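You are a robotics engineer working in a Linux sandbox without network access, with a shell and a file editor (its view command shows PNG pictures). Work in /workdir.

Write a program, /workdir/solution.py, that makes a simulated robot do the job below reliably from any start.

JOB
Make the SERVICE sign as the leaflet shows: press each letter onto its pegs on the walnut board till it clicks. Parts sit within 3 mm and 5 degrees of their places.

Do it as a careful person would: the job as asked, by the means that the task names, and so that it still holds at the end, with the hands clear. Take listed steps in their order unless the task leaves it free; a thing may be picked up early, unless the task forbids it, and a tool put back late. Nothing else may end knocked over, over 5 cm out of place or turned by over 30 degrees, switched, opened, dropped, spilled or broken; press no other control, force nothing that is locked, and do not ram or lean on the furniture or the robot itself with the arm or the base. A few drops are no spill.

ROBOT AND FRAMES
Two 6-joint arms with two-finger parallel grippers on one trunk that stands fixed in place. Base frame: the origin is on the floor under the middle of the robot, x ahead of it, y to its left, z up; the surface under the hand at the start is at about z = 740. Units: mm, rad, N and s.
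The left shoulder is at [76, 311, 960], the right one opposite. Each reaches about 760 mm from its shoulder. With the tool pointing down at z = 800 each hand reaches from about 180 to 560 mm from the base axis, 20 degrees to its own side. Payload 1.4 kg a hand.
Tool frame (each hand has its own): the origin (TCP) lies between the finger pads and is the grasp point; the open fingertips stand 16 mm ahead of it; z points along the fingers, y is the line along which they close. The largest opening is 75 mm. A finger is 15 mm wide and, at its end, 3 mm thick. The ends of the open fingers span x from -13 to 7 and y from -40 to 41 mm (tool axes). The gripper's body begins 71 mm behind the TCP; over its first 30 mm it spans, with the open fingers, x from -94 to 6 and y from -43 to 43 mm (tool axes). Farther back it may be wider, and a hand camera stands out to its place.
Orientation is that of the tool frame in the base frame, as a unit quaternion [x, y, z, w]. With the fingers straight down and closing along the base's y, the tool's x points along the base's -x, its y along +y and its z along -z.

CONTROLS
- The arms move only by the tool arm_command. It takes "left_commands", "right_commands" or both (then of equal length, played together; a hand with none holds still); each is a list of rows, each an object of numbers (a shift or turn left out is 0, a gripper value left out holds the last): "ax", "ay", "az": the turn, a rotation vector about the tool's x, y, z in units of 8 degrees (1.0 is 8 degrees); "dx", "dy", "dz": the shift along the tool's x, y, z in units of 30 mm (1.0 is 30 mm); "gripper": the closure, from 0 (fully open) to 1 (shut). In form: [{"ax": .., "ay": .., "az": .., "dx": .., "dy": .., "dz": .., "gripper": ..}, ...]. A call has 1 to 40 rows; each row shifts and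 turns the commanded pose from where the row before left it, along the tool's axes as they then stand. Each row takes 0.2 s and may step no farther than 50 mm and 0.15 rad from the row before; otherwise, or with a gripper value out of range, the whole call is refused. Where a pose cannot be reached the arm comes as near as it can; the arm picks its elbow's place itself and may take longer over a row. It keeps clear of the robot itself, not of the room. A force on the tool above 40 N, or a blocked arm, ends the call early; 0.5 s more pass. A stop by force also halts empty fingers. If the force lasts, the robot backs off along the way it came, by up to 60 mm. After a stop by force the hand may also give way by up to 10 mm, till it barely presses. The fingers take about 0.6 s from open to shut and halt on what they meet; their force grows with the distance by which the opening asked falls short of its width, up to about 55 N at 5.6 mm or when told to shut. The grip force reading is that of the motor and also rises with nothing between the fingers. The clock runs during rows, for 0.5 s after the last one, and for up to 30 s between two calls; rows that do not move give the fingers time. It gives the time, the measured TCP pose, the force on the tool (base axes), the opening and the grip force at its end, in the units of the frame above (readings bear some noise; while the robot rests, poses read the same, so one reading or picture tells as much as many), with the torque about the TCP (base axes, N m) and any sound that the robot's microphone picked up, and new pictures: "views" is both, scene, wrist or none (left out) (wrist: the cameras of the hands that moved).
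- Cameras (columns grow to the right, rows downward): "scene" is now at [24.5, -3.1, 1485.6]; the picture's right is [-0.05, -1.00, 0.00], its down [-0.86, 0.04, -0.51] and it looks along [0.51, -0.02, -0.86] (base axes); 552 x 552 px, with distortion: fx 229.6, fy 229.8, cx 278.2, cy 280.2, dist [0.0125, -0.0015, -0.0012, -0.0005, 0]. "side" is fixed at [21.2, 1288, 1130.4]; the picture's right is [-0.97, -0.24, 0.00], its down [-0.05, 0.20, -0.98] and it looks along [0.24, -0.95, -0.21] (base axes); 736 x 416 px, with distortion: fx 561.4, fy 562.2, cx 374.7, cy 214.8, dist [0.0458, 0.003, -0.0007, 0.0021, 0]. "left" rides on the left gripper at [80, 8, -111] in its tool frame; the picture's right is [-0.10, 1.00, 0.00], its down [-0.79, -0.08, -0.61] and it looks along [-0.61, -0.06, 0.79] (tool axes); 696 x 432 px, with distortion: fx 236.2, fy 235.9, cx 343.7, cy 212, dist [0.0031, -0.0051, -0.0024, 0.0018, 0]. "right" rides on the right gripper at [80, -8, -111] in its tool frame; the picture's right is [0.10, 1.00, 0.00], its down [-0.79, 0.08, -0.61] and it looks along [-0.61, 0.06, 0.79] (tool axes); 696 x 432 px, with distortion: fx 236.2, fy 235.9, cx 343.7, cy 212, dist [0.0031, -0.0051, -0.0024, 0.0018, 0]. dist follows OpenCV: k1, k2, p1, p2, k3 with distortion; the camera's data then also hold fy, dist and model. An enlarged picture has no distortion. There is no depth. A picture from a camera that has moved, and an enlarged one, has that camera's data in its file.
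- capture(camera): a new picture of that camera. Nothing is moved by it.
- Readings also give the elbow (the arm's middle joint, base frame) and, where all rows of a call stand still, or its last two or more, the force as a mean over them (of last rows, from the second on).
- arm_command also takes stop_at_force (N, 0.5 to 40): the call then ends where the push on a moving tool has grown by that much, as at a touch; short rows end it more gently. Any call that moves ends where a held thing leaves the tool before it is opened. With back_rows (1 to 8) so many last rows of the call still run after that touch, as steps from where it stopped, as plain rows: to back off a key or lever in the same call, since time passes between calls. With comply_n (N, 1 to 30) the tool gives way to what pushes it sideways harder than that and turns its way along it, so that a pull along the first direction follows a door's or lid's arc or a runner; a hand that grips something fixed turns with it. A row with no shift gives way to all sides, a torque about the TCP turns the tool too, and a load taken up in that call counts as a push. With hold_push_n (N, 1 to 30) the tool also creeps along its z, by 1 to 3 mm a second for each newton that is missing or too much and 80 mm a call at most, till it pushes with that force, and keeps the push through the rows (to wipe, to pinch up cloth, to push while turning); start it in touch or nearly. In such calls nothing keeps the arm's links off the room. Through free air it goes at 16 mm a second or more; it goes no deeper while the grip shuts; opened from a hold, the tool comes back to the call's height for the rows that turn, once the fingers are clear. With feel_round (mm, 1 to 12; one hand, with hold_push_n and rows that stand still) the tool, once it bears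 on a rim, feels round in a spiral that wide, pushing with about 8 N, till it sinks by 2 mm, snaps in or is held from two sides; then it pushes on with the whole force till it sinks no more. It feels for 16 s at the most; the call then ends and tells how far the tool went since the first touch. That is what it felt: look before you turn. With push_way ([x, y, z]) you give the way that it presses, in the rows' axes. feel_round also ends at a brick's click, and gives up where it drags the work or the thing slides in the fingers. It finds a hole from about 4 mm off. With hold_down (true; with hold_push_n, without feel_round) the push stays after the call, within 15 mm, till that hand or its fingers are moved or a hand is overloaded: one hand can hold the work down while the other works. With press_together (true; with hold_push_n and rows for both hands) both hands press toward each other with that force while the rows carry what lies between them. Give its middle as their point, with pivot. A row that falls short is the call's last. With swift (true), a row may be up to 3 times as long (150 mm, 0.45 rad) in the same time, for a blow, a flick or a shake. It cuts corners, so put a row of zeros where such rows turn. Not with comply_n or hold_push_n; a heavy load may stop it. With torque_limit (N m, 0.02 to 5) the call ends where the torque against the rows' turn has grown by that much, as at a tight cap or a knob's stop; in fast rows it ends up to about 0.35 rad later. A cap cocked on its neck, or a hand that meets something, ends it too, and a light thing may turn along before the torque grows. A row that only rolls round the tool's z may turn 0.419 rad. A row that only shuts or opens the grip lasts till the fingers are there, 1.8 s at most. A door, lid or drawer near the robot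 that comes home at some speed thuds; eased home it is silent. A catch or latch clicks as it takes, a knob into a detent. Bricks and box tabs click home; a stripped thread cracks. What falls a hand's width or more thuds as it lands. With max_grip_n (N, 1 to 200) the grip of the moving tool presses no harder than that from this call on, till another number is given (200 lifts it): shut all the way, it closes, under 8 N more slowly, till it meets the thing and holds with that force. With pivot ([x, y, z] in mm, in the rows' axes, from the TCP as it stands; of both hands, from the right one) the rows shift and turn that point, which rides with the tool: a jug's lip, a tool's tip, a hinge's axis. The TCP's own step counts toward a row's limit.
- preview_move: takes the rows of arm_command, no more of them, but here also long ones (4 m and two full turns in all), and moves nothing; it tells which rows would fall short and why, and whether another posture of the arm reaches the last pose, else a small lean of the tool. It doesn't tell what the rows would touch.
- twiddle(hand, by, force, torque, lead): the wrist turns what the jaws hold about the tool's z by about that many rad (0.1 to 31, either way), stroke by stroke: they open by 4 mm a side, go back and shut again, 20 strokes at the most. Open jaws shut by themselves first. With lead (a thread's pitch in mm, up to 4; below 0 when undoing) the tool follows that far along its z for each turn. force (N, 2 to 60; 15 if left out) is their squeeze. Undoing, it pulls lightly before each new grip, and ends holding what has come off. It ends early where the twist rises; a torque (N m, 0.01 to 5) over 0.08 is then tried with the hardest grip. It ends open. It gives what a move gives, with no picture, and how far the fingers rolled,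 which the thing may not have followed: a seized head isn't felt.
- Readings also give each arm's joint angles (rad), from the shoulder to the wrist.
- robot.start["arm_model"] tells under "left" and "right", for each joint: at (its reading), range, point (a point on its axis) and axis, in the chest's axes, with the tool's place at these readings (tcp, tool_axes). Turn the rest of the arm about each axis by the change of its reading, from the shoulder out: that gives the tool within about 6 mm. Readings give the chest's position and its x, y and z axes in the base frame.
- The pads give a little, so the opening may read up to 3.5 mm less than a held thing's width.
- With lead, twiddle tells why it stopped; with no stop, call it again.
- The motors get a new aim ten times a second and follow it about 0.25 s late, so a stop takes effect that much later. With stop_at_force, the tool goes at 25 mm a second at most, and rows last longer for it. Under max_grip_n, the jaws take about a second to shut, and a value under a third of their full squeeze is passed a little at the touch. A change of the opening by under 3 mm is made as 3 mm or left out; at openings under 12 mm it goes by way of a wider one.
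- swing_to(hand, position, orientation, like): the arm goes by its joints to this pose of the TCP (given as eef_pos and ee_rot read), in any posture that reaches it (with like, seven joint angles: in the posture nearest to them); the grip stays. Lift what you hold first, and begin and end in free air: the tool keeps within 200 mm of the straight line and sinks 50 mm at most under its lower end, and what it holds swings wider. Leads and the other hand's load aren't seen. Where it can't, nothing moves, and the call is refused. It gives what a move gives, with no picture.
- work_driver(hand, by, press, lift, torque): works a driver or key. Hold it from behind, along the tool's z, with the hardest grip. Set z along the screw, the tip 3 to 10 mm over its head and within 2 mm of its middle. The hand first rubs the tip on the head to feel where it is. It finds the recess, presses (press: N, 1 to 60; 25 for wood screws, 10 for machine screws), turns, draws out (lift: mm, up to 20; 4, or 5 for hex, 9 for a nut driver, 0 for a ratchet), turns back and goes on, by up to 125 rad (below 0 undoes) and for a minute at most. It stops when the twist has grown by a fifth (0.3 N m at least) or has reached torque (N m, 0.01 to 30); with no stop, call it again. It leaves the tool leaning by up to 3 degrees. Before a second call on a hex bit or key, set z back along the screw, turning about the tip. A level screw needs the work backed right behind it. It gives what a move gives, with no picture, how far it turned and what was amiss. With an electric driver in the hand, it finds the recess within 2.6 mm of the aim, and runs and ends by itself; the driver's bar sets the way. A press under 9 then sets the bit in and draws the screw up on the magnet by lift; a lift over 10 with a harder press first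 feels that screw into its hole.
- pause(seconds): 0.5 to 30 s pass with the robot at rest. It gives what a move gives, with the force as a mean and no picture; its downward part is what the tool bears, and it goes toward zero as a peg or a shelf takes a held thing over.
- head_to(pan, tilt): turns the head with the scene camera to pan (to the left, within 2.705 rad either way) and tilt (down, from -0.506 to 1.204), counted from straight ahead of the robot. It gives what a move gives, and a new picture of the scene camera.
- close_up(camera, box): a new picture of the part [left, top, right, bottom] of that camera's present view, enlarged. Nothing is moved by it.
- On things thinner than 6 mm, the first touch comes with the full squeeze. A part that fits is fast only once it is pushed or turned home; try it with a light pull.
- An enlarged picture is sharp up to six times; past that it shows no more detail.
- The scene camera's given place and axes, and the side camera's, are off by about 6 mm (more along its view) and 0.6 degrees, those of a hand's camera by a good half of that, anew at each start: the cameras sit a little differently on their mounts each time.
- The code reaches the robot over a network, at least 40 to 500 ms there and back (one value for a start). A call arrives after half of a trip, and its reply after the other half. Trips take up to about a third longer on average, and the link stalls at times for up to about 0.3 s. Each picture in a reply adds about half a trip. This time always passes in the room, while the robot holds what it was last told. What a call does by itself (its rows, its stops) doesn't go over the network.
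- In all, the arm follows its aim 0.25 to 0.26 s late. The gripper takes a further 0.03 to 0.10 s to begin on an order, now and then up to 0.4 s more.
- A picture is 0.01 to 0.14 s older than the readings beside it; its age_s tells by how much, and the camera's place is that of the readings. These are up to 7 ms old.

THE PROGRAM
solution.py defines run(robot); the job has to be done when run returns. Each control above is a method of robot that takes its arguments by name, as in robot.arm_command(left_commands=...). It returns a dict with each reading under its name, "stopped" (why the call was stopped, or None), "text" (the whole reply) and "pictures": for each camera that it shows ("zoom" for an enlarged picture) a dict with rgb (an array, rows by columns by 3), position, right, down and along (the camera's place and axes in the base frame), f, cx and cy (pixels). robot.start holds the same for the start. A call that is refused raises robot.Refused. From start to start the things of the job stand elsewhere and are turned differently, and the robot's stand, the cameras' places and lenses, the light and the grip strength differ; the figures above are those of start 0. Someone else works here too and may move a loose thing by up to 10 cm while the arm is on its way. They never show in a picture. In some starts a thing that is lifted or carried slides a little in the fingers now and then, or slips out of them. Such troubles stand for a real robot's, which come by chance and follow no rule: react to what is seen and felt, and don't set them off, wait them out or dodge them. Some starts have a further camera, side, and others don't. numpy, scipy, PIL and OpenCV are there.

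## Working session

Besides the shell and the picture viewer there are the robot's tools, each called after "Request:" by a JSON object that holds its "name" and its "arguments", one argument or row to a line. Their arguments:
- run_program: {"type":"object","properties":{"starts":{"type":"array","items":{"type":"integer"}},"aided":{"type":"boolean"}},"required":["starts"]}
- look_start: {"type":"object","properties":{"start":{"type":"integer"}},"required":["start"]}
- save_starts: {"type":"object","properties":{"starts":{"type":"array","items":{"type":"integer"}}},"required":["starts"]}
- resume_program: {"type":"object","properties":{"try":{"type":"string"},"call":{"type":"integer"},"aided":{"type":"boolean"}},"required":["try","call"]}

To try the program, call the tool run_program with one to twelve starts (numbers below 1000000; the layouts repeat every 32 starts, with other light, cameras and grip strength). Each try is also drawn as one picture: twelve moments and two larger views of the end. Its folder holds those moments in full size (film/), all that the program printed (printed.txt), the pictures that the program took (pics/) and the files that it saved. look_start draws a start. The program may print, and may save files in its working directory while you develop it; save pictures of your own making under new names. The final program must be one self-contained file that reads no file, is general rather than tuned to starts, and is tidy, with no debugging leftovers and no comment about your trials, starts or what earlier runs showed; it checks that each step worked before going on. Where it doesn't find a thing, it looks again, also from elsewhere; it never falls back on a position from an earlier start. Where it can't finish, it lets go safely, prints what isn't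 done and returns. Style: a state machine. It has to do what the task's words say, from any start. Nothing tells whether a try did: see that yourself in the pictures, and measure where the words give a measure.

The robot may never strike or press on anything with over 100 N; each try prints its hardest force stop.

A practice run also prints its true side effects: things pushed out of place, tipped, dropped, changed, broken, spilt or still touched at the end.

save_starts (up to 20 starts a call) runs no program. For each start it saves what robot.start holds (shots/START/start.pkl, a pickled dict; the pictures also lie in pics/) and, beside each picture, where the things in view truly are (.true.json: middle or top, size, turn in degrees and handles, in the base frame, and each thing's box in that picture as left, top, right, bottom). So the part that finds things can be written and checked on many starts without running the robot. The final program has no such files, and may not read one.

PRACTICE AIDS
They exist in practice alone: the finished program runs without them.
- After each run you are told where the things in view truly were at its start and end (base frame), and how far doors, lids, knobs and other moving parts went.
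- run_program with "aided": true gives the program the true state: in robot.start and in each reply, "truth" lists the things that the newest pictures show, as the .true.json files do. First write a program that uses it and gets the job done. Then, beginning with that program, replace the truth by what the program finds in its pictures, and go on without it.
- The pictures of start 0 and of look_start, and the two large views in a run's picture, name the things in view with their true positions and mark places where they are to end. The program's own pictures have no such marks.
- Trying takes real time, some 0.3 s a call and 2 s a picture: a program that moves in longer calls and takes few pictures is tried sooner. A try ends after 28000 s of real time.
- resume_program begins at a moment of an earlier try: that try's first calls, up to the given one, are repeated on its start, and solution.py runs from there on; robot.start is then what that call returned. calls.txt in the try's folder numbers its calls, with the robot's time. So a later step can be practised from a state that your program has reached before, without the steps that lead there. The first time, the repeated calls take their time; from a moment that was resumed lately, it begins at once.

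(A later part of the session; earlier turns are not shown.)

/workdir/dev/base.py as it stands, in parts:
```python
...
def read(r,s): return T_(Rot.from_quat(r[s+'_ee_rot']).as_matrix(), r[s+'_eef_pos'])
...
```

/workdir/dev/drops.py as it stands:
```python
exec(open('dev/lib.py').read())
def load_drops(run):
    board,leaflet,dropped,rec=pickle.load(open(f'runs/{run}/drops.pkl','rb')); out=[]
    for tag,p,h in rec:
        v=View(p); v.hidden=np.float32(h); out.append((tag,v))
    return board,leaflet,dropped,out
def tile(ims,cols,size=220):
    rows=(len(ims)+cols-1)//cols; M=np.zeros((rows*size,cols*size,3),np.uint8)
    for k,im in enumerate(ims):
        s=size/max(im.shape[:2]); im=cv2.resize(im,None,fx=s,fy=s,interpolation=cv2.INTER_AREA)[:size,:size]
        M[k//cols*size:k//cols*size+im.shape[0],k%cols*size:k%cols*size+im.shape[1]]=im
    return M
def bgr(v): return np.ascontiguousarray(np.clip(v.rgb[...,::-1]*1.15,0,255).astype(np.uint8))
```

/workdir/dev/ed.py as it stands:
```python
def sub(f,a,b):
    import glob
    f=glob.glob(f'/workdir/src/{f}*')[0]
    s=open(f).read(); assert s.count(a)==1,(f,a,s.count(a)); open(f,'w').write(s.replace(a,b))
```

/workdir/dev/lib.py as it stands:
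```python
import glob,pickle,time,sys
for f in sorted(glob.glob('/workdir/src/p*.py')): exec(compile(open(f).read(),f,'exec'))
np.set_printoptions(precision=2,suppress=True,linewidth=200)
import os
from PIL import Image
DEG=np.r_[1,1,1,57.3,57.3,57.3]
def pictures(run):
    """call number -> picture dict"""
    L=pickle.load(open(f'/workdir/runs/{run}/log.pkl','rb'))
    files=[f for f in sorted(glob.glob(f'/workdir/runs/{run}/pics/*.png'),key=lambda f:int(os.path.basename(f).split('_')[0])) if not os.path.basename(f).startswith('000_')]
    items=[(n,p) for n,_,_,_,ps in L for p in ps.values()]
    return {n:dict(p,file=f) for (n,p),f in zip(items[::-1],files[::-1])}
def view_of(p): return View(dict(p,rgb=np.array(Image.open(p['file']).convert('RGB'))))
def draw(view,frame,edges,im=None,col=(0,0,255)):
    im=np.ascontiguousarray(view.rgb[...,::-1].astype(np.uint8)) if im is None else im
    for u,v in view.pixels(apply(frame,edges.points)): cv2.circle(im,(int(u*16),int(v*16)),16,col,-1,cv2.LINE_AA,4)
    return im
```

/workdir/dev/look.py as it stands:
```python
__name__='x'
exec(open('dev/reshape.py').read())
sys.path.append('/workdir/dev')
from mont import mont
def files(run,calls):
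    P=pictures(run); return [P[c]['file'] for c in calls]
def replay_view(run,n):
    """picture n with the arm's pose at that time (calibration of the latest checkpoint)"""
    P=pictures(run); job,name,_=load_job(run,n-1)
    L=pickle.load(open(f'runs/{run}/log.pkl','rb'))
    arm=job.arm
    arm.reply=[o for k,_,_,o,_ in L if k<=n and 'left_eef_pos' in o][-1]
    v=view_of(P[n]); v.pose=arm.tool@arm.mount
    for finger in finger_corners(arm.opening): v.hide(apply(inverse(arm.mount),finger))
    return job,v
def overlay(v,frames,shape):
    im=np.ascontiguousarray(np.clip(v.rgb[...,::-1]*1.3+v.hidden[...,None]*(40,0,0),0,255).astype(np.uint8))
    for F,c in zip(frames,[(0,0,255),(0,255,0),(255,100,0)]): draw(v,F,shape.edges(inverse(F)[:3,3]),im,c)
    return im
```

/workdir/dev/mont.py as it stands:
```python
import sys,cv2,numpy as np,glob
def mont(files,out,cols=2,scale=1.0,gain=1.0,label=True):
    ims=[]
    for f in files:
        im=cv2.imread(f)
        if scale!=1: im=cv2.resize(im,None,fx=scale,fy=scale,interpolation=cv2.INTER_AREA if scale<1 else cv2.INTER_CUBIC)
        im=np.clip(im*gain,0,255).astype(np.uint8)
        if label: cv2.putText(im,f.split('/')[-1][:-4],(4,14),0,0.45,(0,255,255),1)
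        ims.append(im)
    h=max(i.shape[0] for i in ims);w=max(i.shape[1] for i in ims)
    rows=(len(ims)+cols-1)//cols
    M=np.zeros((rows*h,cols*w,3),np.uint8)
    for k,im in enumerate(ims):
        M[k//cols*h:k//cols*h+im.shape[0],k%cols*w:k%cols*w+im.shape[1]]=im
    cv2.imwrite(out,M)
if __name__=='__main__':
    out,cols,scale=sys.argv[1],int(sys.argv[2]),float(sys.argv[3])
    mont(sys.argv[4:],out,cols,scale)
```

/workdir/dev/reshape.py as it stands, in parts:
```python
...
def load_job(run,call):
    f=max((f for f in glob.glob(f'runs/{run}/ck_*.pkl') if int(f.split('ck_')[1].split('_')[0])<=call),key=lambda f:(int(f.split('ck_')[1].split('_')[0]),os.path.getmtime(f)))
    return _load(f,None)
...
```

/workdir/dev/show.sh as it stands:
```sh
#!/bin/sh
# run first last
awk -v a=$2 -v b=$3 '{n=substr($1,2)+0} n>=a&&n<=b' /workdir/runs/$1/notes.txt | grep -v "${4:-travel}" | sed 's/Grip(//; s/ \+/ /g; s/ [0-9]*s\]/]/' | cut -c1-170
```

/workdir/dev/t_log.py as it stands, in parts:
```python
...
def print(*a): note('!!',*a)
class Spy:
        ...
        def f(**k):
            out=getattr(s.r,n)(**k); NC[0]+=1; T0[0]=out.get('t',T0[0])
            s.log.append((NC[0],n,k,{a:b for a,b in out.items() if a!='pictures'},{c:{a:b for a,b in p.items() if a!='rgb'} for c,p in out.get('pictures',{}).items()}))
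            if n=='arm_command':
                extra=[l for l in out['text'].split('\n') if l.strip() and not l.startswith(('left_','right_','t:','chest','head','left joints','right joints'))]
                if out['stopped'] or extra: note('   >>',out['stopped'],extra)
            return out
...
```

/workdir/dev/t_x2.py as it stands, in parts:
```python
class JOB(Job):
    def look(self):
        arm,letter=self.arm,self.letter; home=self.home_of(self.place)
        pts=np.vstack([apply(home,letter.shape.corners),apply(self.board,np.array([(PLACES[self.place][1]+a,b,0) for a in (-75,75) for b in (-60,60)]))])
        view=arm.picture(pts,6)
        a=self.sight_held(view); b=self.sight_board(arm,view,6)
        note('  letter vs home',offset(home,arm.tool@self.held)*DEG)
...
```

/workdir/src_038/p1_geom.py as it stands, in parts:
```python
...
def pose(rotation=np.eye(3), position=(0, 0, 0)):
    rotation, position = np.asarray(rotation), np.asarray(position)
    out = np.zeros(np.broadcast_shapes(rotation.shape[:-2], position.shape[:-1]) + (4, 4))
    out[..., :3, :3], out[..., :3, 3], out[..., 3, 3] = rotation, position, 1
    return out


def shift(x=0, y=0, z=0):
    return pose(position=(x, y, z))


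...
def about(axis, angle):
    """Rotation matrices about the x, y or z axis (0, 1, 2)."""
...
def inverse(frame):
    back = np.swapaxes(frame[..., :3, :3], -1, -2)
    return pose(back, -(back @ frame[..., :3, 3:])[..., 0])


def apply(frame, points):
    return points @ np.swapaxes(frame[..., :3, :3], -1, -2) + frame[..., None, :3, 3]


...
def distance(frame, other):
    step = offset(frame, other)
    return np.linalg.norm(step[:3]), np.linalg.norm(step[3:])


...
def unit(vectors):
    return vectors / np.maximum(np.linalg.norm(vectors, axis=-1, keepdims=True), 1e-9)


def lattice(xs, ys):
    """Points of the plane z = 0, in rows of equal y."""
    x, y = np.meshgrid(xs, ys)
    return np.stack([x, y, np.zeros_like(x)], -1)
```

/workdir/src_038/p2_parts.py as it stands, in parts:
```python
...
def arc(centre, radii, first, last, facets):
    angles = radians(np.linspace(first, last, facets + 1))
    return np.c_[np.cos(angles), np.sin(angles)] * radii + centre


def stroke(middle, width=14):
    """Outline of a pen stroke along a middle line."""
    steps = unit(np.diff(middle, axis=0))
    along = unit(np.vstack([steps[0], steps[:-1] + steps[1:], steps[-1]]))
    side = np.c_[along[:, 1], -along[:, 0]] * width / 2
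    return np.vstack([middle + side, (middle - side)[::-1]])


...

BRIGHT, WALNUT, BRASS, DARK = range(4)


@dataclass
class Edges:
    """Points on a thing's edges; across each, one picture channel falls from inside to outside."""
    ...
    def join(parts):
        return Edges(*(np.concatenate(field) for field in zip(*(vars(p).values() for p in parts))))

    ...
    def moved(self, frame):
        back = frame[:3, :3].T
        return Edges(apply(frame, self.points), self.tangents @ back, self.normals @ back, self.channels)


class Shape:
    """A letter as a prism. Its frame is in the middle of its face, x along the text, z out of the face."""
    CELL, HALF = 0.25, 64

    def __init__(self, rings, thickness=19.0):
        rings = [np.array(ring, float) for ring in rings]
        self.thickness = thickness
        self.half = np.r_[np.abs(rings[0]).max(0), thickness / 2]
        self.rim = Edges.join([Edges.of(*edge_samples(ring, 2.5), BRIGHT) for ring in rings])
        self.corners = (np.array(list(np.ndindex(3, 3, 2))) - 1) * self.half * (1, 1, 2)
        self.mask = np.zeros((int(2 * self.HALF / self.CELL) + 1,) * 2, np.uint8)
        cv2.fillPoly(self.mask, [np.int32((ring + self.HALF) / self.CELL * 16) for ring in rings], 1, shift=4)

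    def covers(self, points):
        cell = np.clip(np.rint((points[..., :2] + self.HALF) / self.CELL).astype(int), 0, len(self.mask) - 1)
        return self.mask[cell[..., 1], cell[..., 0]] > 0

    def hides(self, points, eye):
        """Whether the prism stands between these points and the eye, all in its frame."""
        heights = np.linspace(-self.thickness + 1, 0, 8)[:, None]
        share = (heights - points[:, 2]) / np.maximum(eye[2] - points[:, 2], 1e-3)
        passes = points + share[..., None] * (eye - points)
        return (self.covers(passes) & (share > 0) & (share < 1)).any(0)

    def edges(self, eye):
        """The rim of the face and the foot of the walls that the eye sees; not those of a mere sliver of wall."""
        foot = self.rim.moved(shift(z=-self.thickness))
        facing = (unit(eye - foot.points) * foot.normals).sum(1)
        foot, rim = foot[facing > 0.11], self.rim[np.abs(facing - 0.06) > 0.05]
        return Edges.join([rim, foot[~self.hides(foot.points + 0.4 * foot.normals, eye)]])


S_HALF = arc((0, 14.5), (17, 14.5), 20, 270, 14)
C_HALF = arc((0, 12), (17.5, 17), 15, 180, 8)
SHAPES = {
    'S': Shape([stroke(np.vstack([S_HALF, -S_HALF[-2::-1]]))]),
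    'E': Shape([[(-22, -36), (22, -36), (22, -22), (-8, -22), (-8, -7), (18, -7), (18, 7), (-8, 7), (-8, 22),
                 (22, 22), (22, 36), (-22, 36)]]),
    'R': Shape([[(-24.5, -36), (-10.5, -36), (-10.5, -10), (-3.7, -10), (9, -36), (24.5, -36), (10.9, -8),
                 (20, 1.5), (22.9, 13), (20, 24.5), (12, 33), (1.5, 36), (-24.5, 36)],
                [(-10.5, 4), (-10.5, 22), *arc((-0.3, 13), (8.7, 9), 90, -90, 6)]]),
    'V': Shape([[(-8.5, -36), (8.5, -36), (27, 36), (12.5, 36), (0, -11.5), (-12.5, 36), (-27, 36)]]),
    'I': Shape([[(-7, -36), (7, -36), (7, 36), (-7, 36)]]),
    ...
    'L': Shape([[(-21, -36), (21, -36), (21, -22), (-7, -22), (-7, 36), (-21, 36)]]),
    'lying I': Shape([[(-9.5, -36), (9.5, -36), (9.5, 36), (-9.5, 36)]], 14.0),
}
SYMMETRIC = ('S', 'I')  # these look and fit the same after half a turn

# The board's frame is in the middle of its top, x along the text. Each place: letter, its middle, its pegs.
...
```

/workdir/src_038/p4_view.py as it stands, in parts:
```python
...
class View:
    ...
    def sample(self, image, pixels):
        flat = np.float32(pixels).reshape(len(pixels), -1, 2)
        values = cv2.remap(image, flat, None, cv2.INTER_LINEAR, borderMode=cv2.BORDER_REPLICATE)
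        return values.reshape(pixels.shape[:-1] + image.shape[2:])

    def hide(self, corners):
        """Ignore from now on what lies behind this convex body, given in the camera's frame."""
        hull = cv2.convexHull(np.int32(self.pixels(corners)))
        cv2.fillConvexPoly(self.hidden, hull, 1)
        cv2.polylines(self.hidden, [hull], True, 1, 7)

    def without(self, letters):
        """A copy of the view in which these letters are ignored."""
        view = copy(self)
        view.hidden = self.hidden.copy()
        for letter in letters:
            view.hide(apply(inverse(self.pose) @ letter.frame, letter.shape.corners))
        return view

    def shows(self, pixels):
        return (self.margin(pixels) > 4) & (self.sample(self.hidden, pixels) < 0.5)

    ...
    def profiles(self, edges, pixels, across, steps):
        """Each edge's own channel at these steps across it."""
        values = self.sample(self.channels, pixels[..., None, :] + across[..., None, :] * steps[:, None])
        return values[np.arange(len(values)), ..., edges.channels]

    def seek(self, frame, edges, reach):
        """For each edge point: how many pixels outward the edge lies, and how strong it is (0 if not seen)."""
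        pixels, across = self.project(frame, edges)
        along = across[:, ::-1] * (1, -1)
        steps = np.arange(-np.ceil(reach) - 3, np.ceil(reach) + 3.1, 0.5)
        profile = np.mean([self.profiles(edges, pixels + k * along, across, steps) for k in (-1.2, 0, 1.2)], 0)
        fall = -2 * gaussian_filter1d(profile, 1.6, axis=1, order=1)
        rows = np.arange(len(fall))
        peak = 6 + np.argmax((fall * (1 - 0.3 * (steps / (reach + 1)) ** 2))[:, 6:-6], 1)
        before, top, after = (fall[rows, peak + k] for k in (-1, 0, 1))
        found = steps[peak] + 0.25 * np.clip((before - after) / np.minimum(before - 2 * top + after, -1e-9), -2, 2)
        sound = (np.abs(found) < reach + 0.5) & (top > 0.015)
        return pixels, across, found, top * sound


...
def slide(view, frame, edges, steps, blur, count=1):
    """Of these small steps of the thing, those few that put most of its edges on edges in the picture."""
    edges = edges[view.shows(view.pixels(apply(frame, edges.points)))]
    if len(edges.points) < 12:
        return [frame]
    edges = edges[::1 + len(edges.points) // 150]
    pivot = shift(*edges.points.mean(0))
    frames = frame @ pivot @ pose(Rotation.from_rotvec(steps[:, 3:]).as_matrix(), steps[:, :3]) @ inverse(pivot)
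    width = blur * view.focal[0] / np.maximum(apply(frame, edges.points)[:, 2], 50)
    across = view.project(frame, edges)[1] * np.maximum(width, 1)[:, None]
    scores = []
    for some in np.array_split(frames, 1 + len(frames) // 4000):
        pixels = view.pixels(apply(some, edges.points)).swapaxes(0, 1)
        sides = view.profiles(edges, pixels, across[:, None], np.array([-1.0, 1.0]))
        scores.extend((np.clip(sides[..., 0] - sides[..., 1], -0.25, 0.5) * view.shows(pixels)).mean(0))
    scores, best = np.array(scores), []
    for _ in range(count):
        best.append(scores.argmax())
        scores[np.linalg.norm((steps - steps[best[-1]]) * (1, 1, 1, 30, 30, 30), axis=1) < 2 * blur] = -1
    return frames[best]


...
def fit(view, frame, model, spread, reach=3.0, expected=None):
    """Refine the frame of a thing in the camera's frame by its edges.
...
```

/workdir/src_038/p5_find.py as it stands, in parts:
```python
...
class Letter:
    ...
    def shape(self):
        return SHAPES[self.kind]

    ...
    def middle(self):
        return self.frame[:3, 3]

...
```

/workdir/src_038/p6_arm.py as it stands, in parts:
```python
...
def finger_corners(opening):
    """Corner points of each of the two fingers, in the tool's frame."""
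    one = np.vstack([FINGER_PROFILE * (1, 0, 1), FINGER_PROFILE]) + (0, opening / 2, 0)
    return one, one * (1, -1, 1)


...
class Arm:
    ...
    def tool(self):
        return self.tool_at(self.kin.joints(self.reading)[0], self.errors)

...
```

View /workdir/view/a.png

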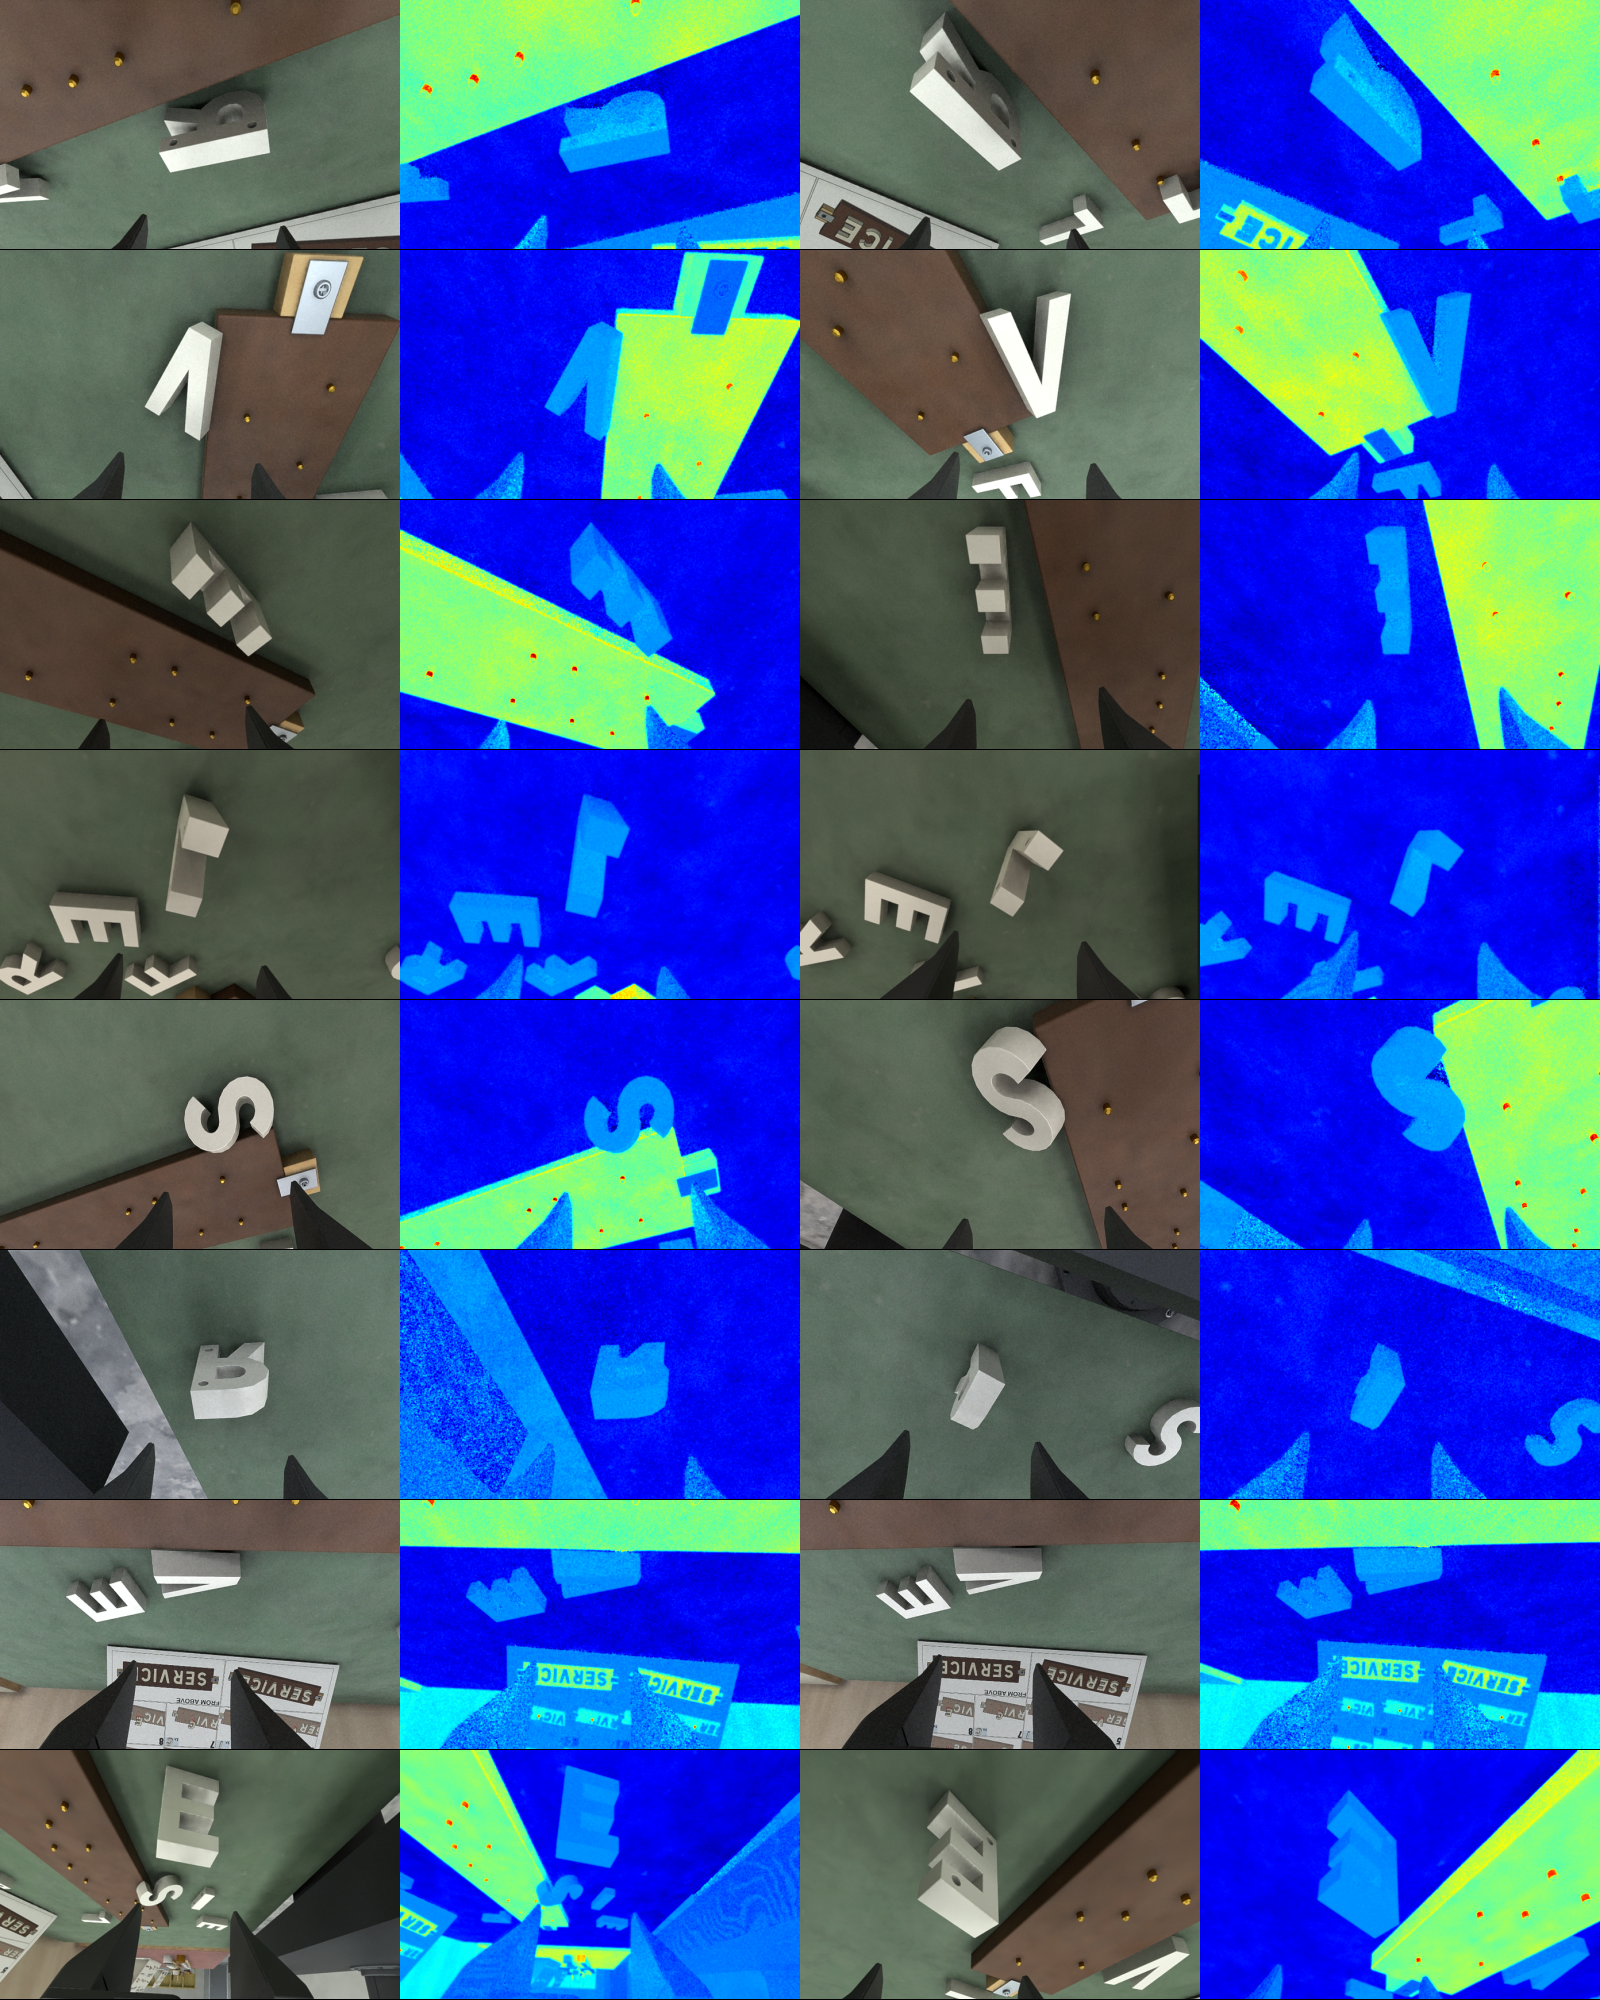

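```bash
cd /workdir; cat dev/ed.py; cat > /tmp/e1.py <<'E'
exec(open('/workdir/dev/ed.py').read())
sub('p2','''BRIGHT, WALNUT, BRASS, DARK = range(4)
''','''BRIGHT, WALNUT, BRASS, DARK = range(4)
EITHER_WAY = 4  # added to a channel that may as well rise as fall
''')
sub('p2','''        cv2.fillPoly(self.mask, [np.int32((ring + self.HALF) / self.CELL * 16) for ring in rings], 1, shift=4)
''','''        cv2.fillPoly(self.mask, [np.int32((ring + self.HALF) / self.CELL * 16) for ring in rings], 1, shift=4)
        rim, out, depths = self.rim, np.array([0, 0, 1.0]), (np.arange(7) + 0.5) / 7 * thickness
        grid = lattice(np.arange(-30, 31, 2.5), np.arange(-35, 36, 2.5))
        self.solid = np.vstack([grid[self.covers(grid)] - depth * out for depth in depths])
        wires = [(rim.points, rim.tangents, rim.normals, out),
                 (rim.points - thickness * out, rim.tangents, rim.normals, -out)]
        for ring in (np.c_[ring, np.zeros(len(ring))] for ring in rings):
            walls = np.cross(unit(np.roll(ring, -1, 0) - ring), out)
            wires += [(ring - depth * out, out, walls, np.roll(walls, 1, 0)) for depth in depths]
        self.wires = np.hstack([np.broadcast_arrays(*wire) for wire in wires])  # points, tangents and two normals
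''')
sub('p2','''        heights = np.linspace(-self.thickness + 1, 0, 8)[:, None]
        share = (heights - points[:, 2]) / np.maximum(eye[2] - points[:, 2], 1e-3)
        passes = points + share[..., None] * (eye - points)
        return (self.covers(passes) & (share > 0) & (share < 1)).any(0)
''','''        passes = points + np.arange(1.5, 80, 2)[:, None, None] * unit(eye - points)
        return (self.covers(passes) & (np.abs(passes[..., 2] + self.half[2]) < self.half[2])).any(0)
''')
sub('p2','''        return Edges.join([rim, foot[~self.hides(foot.points + 0.4 * foot.normals, eye)]])
''','''        return Edges.join([rim, foot[~self.hides(foot.points + 0.4 * foot.normals, eye)]])

    def outline(self, eye):
        """The edges that show from any side and in any light: the contour by its colour, the rest by shading."""
        points, tangents, *normals = self.wires
        facing, outward = (unit(eye - points) * normals).sum(-1), unit(sum(normals))
        sharp = (facing.min(0) > 0.15) & ((normals[0] * normals[1]).sum(1) < 0.8)
        contour = (facing.prod(0) < 0) & ~self.hides(points + outward, 2 * points - eye)
        edges = Edges(points, tangents, outward, np.where(contour, WALNUT, BRIGHT) + EITHER_WAY)
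        return edges[(contour | sharp) & ~self.hides(points + 0.5 * outward, eye)]
''')
sub('p2','''    'R': Shape([[(-24.5, -36), (-10.5, -36), (-10.5, -10), (-3.7, -10), (9, -36), (24.5, -36), (10.9, -8),
                 (20, 1.5), (22.9, 13), (20, 24.5), (12, 33), (1.5, 36), (-24.5, 36)],
                [(-10.5, 4), (-10.5, 22), *arc((-0.3, 13), (8.7, 9), 90, -90, 6)]]),
''','''    'R': Shape(R_RINGS),
''')
sub('p2','''SHAPES = {
    'S': Shape([stroke(np.vstack([S_HALF, -S_HALF[-2::-1]]))]),
''','''S_RINGS = [stroke(np.vstack([S_HALF, -S_HALF[-2::-1]]))]
R_RINGS = [[(-24.5, -36), (-10.5, -36), (-10.5, -10), (-3.7, -10), (9, -36), (24.5, -36), (10.9, -8), (20, 1.5),
            (22.9, 13), (20, 24.5), (12, 33), (1.5, 36), (-24.5, 36)],
           [(-10.5, 4), (-10.5, 22), *arc((-0.3, 13), (8.7, 9), 90, -90, 6)]]
SHAPES = {
    'S': Shape(S_RINGS),
''')
sub('p2','''    'lying I': Shape([[(-9.5, -36), (9.5, -36), (9.5, 36), (-9.5, 36)]], 14.0),
''','''    'lying I': Shape([[(-9.5, -36), (9.5, -36), (9.5, 36), (-9.5, 36)]], 14.0),
    'back of S': Shape([np.array(ring)[::-1] * (-1, 1) for ring in S_RINGS]),
    'back of R': Shape([np.array(ring)[::-1] * (-1, 1) for ring in R_RINGS]),
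''')
sub('p4','''        return values[np.arange(len(values)), ..., edges.channels]
''','''        return values[np.arange(len(values)), ..., edges.channels % EITHER_WAY]
''')
sub('p4','''        fall = -2 * gaussian_filter1d(profile, 1.6, axis=1, order=1)
''','''        fall = edges.falls(-2 * gaussian_filter1d(profile, 1.6, axis=1, order=1))
''')
sub('p4','''        scores.extend((np.clip(sides[..., 0] - sides[..., 1], -0.25, 0.5) * view.shows(pixels)).mean(0))
''','''        scores.extend((np.clip(edges.falls(sides[..., 0] - sides[..., 1]), -0.25, 0.5) * view.shows(pixels)).mean(0))
''')
sub('p2','''        return Edges(apply(frame, self.points), self.tangents @ back, self.normals @ back, self.channels)
''','''        return Edges(apply(frame, self.points), self.tangents @ back, self.normals @ back, self.channels)

    def falls(self, drops):
        """What these drops of the channels, a row for each point, count for."""
        return np.where(self.channels[:, None] >= EITHER_WAY, np.abs(drops), drops)
''')
E
python3 /tmp/e1.py
cat > dev/tumb.py <<'E'
def paleness(view):
    redness = cv2.GaussianBlur(view.channels[..., WALNUT], (0, 0), 1.0)
    mat = np.median(redness[redness < np.percentile(redness, 5) + 0.2])
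    return np.clip(np.minimum(redness - mat - 0.17, mat + 0.65 - redness) / 0.07, -1, 1)

def attitudes():
    for tilt in np.linspace(0, np.pi / 2, 8):
        for way in np.linspace(0, 2 * np.pi, 1 + int(26 * np.sin(tilt)), endpoint=False):
            yield about(2, way) @ about(0, tilt) @ about(2, radians(np.arange(0, 360, 10)))

def find_tumbled(view, point, kinds, known=(), dbg=None):
    camera, half, play = inverse(view.pose), 19, 12
    centre = apply(camera, point[None])
    cell = 3 * view.focal[0] / centre[0, 2]
    steps = cell * np.arange(-half - play, half + play + 1)
    pixels = view.pixels(centre) + lattice(steps, steps)[..., :2]
    pale = view.sample(cv2.GaussianBlur(paleness(view), (0, 0), cell / 3), pixels) * view.shows(pixels)
    pale = np.where(view.without(known).shows(pixels), pale, np.minimum(pale, 0))
    windows = np.lib.stride_tricks.sliding_window_view(pale, (2 * half + 1,) * 2).reshape((2 * play + 1) ** 2, -1)
    shifts = 3 * lattice(*[np.arange(-play, play + 1.0)] * 2).reshape(-1, 3)

    def cover(frames, shape):
        cells = np.rint((view.pixels(apply(frames, shape.solid)) - view.pixels(centre)) / cell).astype(int)
        masks = np.zeros((len(frames), 2 * half + 1, 2 * half + 1), np.float32)
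        masks[(np.arange(len(frames))[:, None], *np.moveaxis(np.clip(cells[..., ::-1], -half, half) + half, -1, 0))] = 1
        return masks.reshape(len(frames), -1)
    guesses = []
    for kind, turns in product(kinds, attitudes()):
        frames = camera @ pose(turns, point) @ shift(z=SHAPES[kind].half[2])
        scores = cover(frames, SHAPES[kind]) @ windows.T
        k, at = np.unravel_index(scores.argmax(), scores.shape)
        guesses.append((scores.max(), kind, shift(*shifts[at]) @ frames[k]))
    found = []
    for score, kind, guess in sorted(guesses, key=lambda one: -one[0])[:30]:
        result = fit(view, guess, SHAPES[kind].outline, (10, 10, 10, 0.3, 0.3, 0.3), 5.0)
        result = fit(view, result.frame, SHAPES[kind].outline, (10, 10, 10, 0.3, 0.3, 0.3), 3.0)
        px = view.pixels(apply(result.frame, SHAPES[kind].solid))
        inside = view.sample(paleness(view), px[:, None])[view.shows(px)].mean() if view.shows(px).any() else -1
        found.append((result.share, inside, score, kind, result))
    return sorted(found, key=lambda one: -one[0]-one[1])
E
cat > /tmp/a.py <<'E'
exec(open('dev/drops.py').read()); exec(open('dev/tumb.py').read())
ims=[]
for r in (1,2,3,5,8):
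    b,l,d,V=load_drops(f'031_start{r}')
    for tag,v in V:
        if tag!='head' and tag[0]=='hand' and (r,tag[1]) in ((1,1),(1,2),(1,3),(2,1),(2,3),(3,0),(3,2),(3,4),(5,1),(5,2),(5,3),(8,0),(8,1),(8,2)):
            name,mode,p=d[tag[1]]; p=p+(0,0,25)
            for it in range(4):
                g=lattice(np.arange(-60,61,2.),np.arange(-60,61,2.)).reshape(-1,3)+p; px=v.pixels(apply(inverse(v.pose),g)); w=(v.sample(paleness(v),px[:,None])[:,0]>0)*v.shows(px)*(np.linalg.norm(g-p,axis=1)<60)
                if w.sum(): p=(g*w[:,None]).sum(0)/w.sum()
            t=time.time(); F=find_tumbled(v,p,[k for k in SHAPES if k[-1]==name]); t=time.time()-t
            im=bgr(v); sh,ins,sc,kind,res=F[0]; W=v.pose@res.frame
            other=next((f for f in F if distance(res.frame,f[4].frame)[1]>0.3 and abs((res.frame[:3,2]@f[4].frame[:3,2]))<0.95),None)
            print(r,tag[1],kind,f'{t:.1f}s share {sh:.2f} in {ins:.2f} sc {sc:.0f}/{max(f[2] for f in F):.0f}',(W@shift(z=-9.5))[:3,3].round(),'n',W[:3,2],'low',round(apply(W,SHAPES[kind].wires[0])[:,2].min()-740),'| 2nd',other and (round(other[0],2),round(other[1],2)))
            draw(v,res.frame,SHAPES[kind].outline(inverse(res.frame)[:3,3]),im)
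            c=v.pixels(res.frame[None,:3,3])[0]; im=cv2.getRectSubPix(im,(330,330),tuple(c))
            cv2.putText(im,f'{r}.{tag[1]} {kind} {sh:.2f}',(5,25),0,0.8,(0,255,255),2); ims.append(im)
cv2.imwrite('view/a.png',tile(ims,7,260))
E
python3 /tmp/a.py
```

```text
def sub(f,a,b):
    import glob
    f=glob.glob(f'/workdir/src/{f}*')[0]
    s=open(f).read(); assert s.count(a)==1,(f,a,s.count(a)); open(f,'w').write(s.replace(a,b))
1 1 E 1.6s share 0.95 in 1.00 sc 363/363 [432.  37. 774.] n [ 0.02 -0.01  1.  ] low 23 | 2nd (np.float64(0.35), np.float32(1.0))
1 1 E 1.6s share 0.83 in 1.00 sc 353/353 [431.  35. 773.] n [ 0. -0.  1.] low 24 | 2nd (np.float64(0.39), np.float32(1.0))
1 2 R 2.4s share 0.93 in 1.00 sc 319/335 [ 526. -131.  763.] n [ 0.99 -0.11 -0.  ] low 0 | 2nd (np.float64(0.45), np.float32(0.97))
1 2 back of R 2.4s share 0.93 in 1.00 sc 336/336 [ 527. -132.  763.] n [-0.99  0.1   0.01] low 0 | 2nd (np.float64(0.42), np.float32(0.91))
1 3 V 1.4s share 0.90 in 1.00 sc 266/267 [ 517. -362.  765.] n [0.45 0.02 0.89] low 0 | 2nd (np.float64(0.5), np.float32(0.91))
1 3 V 1.4s share 0.89 in 1.00 sc 267/294 [ 517. -361.  764.] n [ 0.44 -0.01  0.9 ] low 0 | 2nd (np.float64(0.52), np.float32(0.99))
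2 1 E 1.6s share 0.91 in 0.93 sc 220/220 [343.  81. 761.] n [-0.96  0.27  0.  ] low -1 | 2nd (np.float64(0.38), np.float32(0.86))
2 1 E 1.5s share 0.93 in 1.00 sc 117/203 [343.  81. 761.] n [ 0.96 -0.27  0.01] low -1 | 2nd (np.float64(0.47), np.float32(0.9))
2 3 V 1.4s share 0.94 in 0.91 sc 152/182 [ 273. -430.  772.] n [-0.47  0.88 -0.01] low -4 | 2nd (np.float64(0.38), np.float32(0.89))
2 3 V 1.5s share 0.98 in 1.00 sc 180/180 [ 273. -431.  774.] n [ 0.48 -0.88  0.01] low -2 | 2nd (np.float64(0.51), np.float32(0.98))
3 0 S 2.2s share 0.71 in 0.99 sc 244/266 [407. 232. 763.] n [-0.52 -0.04  0.85] low 2 | 2nd (np.float64(0.47), np.float32(0.97))
3 0 S 2.1s share 0.66 in 0.99 sc 268/279 [411. 233. 761.] n [-0.54 -0.01  0.84] low 0 | 2nd (np.float64(0.31), np.float32(0.99))
3 2 back of R 2.3s share 0.85 in 0.98 sc 221/251 [344. 395. 749.] n [ 0.01 -0.01  1.  ] low -1 | 2nd (np.float64(0.38), np.float32(0.92))
3 2 back of R 2.3s share 0.85 in 0.99 sc 246/246 [345. 395. 750.] n [ 0. -0.  1.] low 0 | 2nd (np.float64(0.37), np.float32(0.98))
3 4 C 1.3s share 0.74 in 0.91 sc 139/155 [582. -40. 751.] n [0.01 0.01 1.  ] low 1 | 2nd (np.float64(0.54), np.float32(0.9))
3 4 C 1.3s share 0.79 in 1.00 sc 250/272 [585. -44. 750.] n [-0.    0.01  1.  ] low 0 | 2nd (np.float64(0.29), np.float32(0.94))
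5 1 E 1.4s share 0.77 in 1.00 sc 316/316 [404. -45. 761.] n [-0.52 -0.04  0.86] low 1 | 2nd (np.float64(0.4), np.float32(0.99))
5 1 E 1.4s share 0.81 in 1.00 sc 319/325 [404. -47. 761.] n [-0.51 -0.02  0.86] low 1 | 2nd (np.float64(0.38), np.float32(0.98))
5 2 back of R 2.2s share 0.96 in 0.99 sc 236/266 [ 255. -421.  775.] n [0.21 0.98 0.  ] low -1 | 2nd (np.float64(0.3), np.float32(0.98))
5 2 R 2.2s share 0.93 in 0.96 sc 159/177 [ 253. -419.  776.] n [-0.21 -0.98  0.  ] low -1 | 2nd (np.float64(0.54), np.float32(0.97))
5 3 V 1.3s share 0.87 in 0.99 sc 225/241 [ 571. -170.  761.] n [0.46 0.12 0.88] low 4 | 2nd (np.float64(0.57), np.float32(0.96))
5 3 V 1.4s share 0.83 in 0.97 sc 223/247 [ 571. -172.  762.] n [0.45 0.09 0.89] low 3 | 2nd (np.float64(0.44), np.float32(0.98))
8 0 S 2.1s share 0.81 in 1.00 sc 287/291 [370. -99. 766.] n [-0.42  0.    0.91] low 2 | 2nd (np.float64(0.3), np.float32(0.99))
8 0 S 2.3s share 0.85 in 1.00 sc 272/297 [369. -98. 766.] n [-0.42 -0.    0.91] low 2 | 2nd (np.float64(0.3), np.float32(0.98))
8 1 E 1.5s share 0.86 in 1.00 sc 374/388 [ 315. -245.  779.] n [-0.27 -0.96 -0.01] low 2 | 2nd (np.float64(0.45), np.float32(1.0))
8 1 E 1.6s share 0.89 in 0.98 sc 314/338 [ 313. -244.  778.] n [ 0.27  0.96 -0.  ] low 1 | 2nd (np.float64(0.32), np.float32(0.93))
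8 2 V 1.4s share 0.94 in 1.00 sc 191/212 [ 558. -272.  751.] n [-0.02  0.01  1.  ] low 1 | 2nd (np.float64(0.55), np.float32(0.95))
8 2 V 1.4s share 0.89 in 0.99 sc 149/187 [ 558. -273.  748.] n [-0.1   0.13  0.99] low -7 | 2nd None
```

View /workdir/view/a.png

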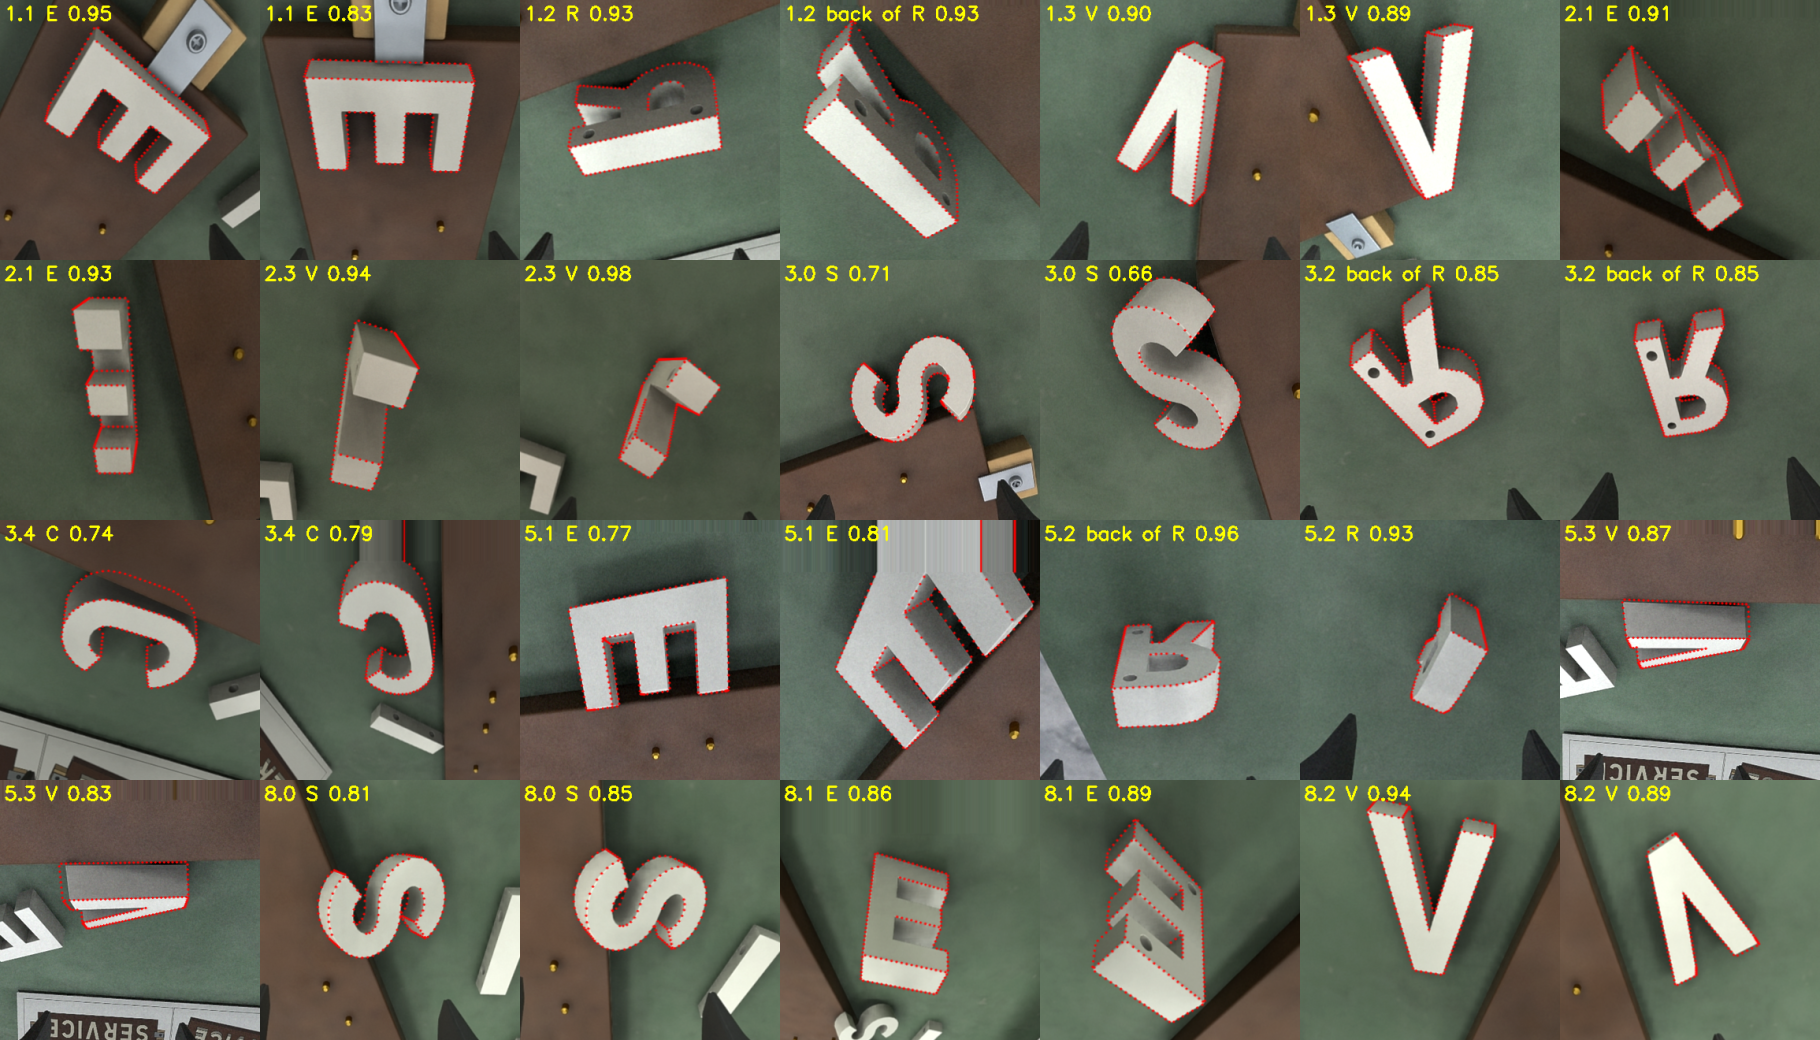

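```bash
cd /workdir; cat dev/reshape.py; dev/show.sh 037_start114 425 470 | cut -c1-220 | head -40; cat > /tmp/a.py <<'E'
exec(open('dev/lib.py').read()); exec(open('dev/look.py').read()); exec(open('dev/drops.py').read().split('\n',1)[1]); exec(open('dev/tumb.py').read())
run='037_start114'
job0,_,_=load_job(run,420)
print([(l.kind,l.middle.round()) for l in job0.letters])
F=[l for l in job0.letters if l.kind=='F'][0]
ims=[]
P=pictures(run); L=pickle.load(open(f'runs/{run}/log.pkl','rb'))
for n in (442,453,455,457):
    v=view_of(P[n])
    if n==442: v.pose=v.pose@job0.head_mount
    else:
        arm=job0.arms[1]; arm.reply=[o for k,_,_,o,_ in L if k<=n and 'left_eef_pos' in o][-1]; v.pose=arm.tool@arm.mount
        for finger in finger_corners(arm.opening): v.hide(apply(inverse(arm.mount),finger))
    for known in ([],[F]):
        R=find_tumbled(v,F.middle+(0,0,10),['E'],known)
        im=bgr(v); sh,ins,sc,kind,res=R[0]; W=v.pose@res.frame
        print(n,len(known),[(round(f[0],2),round(f[1],2)) for f in R[:4]],(W@shift(z=-9.5))[:3,3].round(),W[:3,2])
        draw(v,res.frame,SHAPES[kind].outline(inverse(res.frame)[:3,3]),im)
        c=v.pixels(res.frame[None,:3,3])[0]; s=int(170*v.focal[0]/res.frame[2,3]); ims.append(cv2.getRectSubPix(im,(s,s),tuple(c)))
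cv2.imwrite('view/a.png',tile(ims,4,400))
E
python3 /tmp/a.py
```

```text
exec(open('dev/lib.py').read())
import re
exec(open('dev/t_log.py').read().split('def run(')[0].replace('def note','def _note').replace('def print','def _print'))
def note(*a): pass
def load_job(run,call):
    f=max((f for f in glob.glob(f'runs/{run}/ck_*.pkl') if int(f.split('ck_')[1].split('_')[0])<=call),key=lambda f:(int(f.split('ck_')[1].split('_')[0]),os.path.getmtime(f)))
    return _load(f,None)
JOB=Job
def seated_views(run):
    P=pictures(run)
    for l in open(f'runs/{run}/notes.txt'):
        m=re.match(r'\[(\d+) \d+s\] INSPECT (\w).*True',l)
        if not m: continue
        n=int(m.group(1)); job,name,_=_load(f'runs/{run}/ck_{n-1}_inspect.pkl',None)
        arm=job.arm; v=view_of(P[n]); v.pose=arm.tool@arm.mount
        for finger in finger_corners(arm.opening): v.hide(apply(inverse(arm.mount),finger))
        keep=v.hidden.copy(); shape=SHAPES[m.group(2)]
        v.hide(apply(inverse(v.pose)@job.goal,shape.corners))
        b=track_board(v,inverse(v.pose)@job.board,job.place,8); v.hidden=keep
        yield m.group(2),v,b.frame@seat(job.place),b.share,P[n]['file']
if __name__=='__main__':
    data={}
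    for run in [d.split('/')[-1] for a in sys.argv[1:] for d in glob.glob(f'runs/{a}*')]:
        for kind,v,F,share,f in seated_views(run):
            g=lattice(np.arange(-34,34,0.125),np.arange(42,-42,-0.125)); px=v.pixels(apply(F,g))
            data.setdefault(kind,[]).append((v.sample(v.rgb,px),v.shows(px),F,v,share))
    tiles=[]
    for kind,items in data.items():
        ims=np.array([i[0]/np.percentile(i[0][i[1]],90) for i in items]); w=np.array([i[1] for i in items])[...,None]
        im=np.uint8(np.clip((ims*w).sum(0)/np.maximum(w.sum(0),1)*220,0,255))[...,::-1].copy()
        for x,y,_ in SHAPES[kind].rim.points: cv2.circle(im,(int((x+34)*8*16),int((42-y)*8*16)),24,(0,0,255),-1,cv2.LINE_AA,4)
        tiles.append(im); print(kind,len(items),[round(i[4],2) for i in items])
    cv2.imwrite('view/shapes.png',np.vstack([np.hstack(tiles[:3]),np.hstack(tiles[3:6])]))
[426] arch (0, 0, 0) 54.2
[428] arch (0, 0, 0) 56.3
[429] arch (0, 0, 0) 70.7
[431] arch (0, 0, 0) 71.5
[433] arch (0, 0, 0) 89.4
[435] arch (0, 0, 0) 54.3
[437] arch (0, 0, 0) 54.6
[442] survey [432.02 -26.19 760.7 ] [('L', [567.0, 173.0, 759.0])]
[442] arch (0, 0, 0) 70.7
[444] arch (0, 0, 0) 71.0
[446] arch (0, 0, 0) 88.9
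[448] arch (0, 0, 0) 54.2
[450] arch (0, 0, 0) 57.8
[451] arch (0, 0, 0) 70.7
[453] arch (0, 0, 0) 71.9
[455] arch (0, 0, 0) 89.3
[457] arch (0, 0, 0) 54.3
[459] arch (0, 0, 0) 56.2
[460] END placed 6
[('L', array([567., 173., 759.]))]Traceback (most recent call last):
  File "/tmp/a.py", line 5, in <module>
    F=[l for l in job0.letters if l.kind=='F'][0]
      ~~~~~~~~~~~~~~~~~~~~~~~~~~~~~~~~~~~~~~~~^^^
IndexError: list index out of range
```

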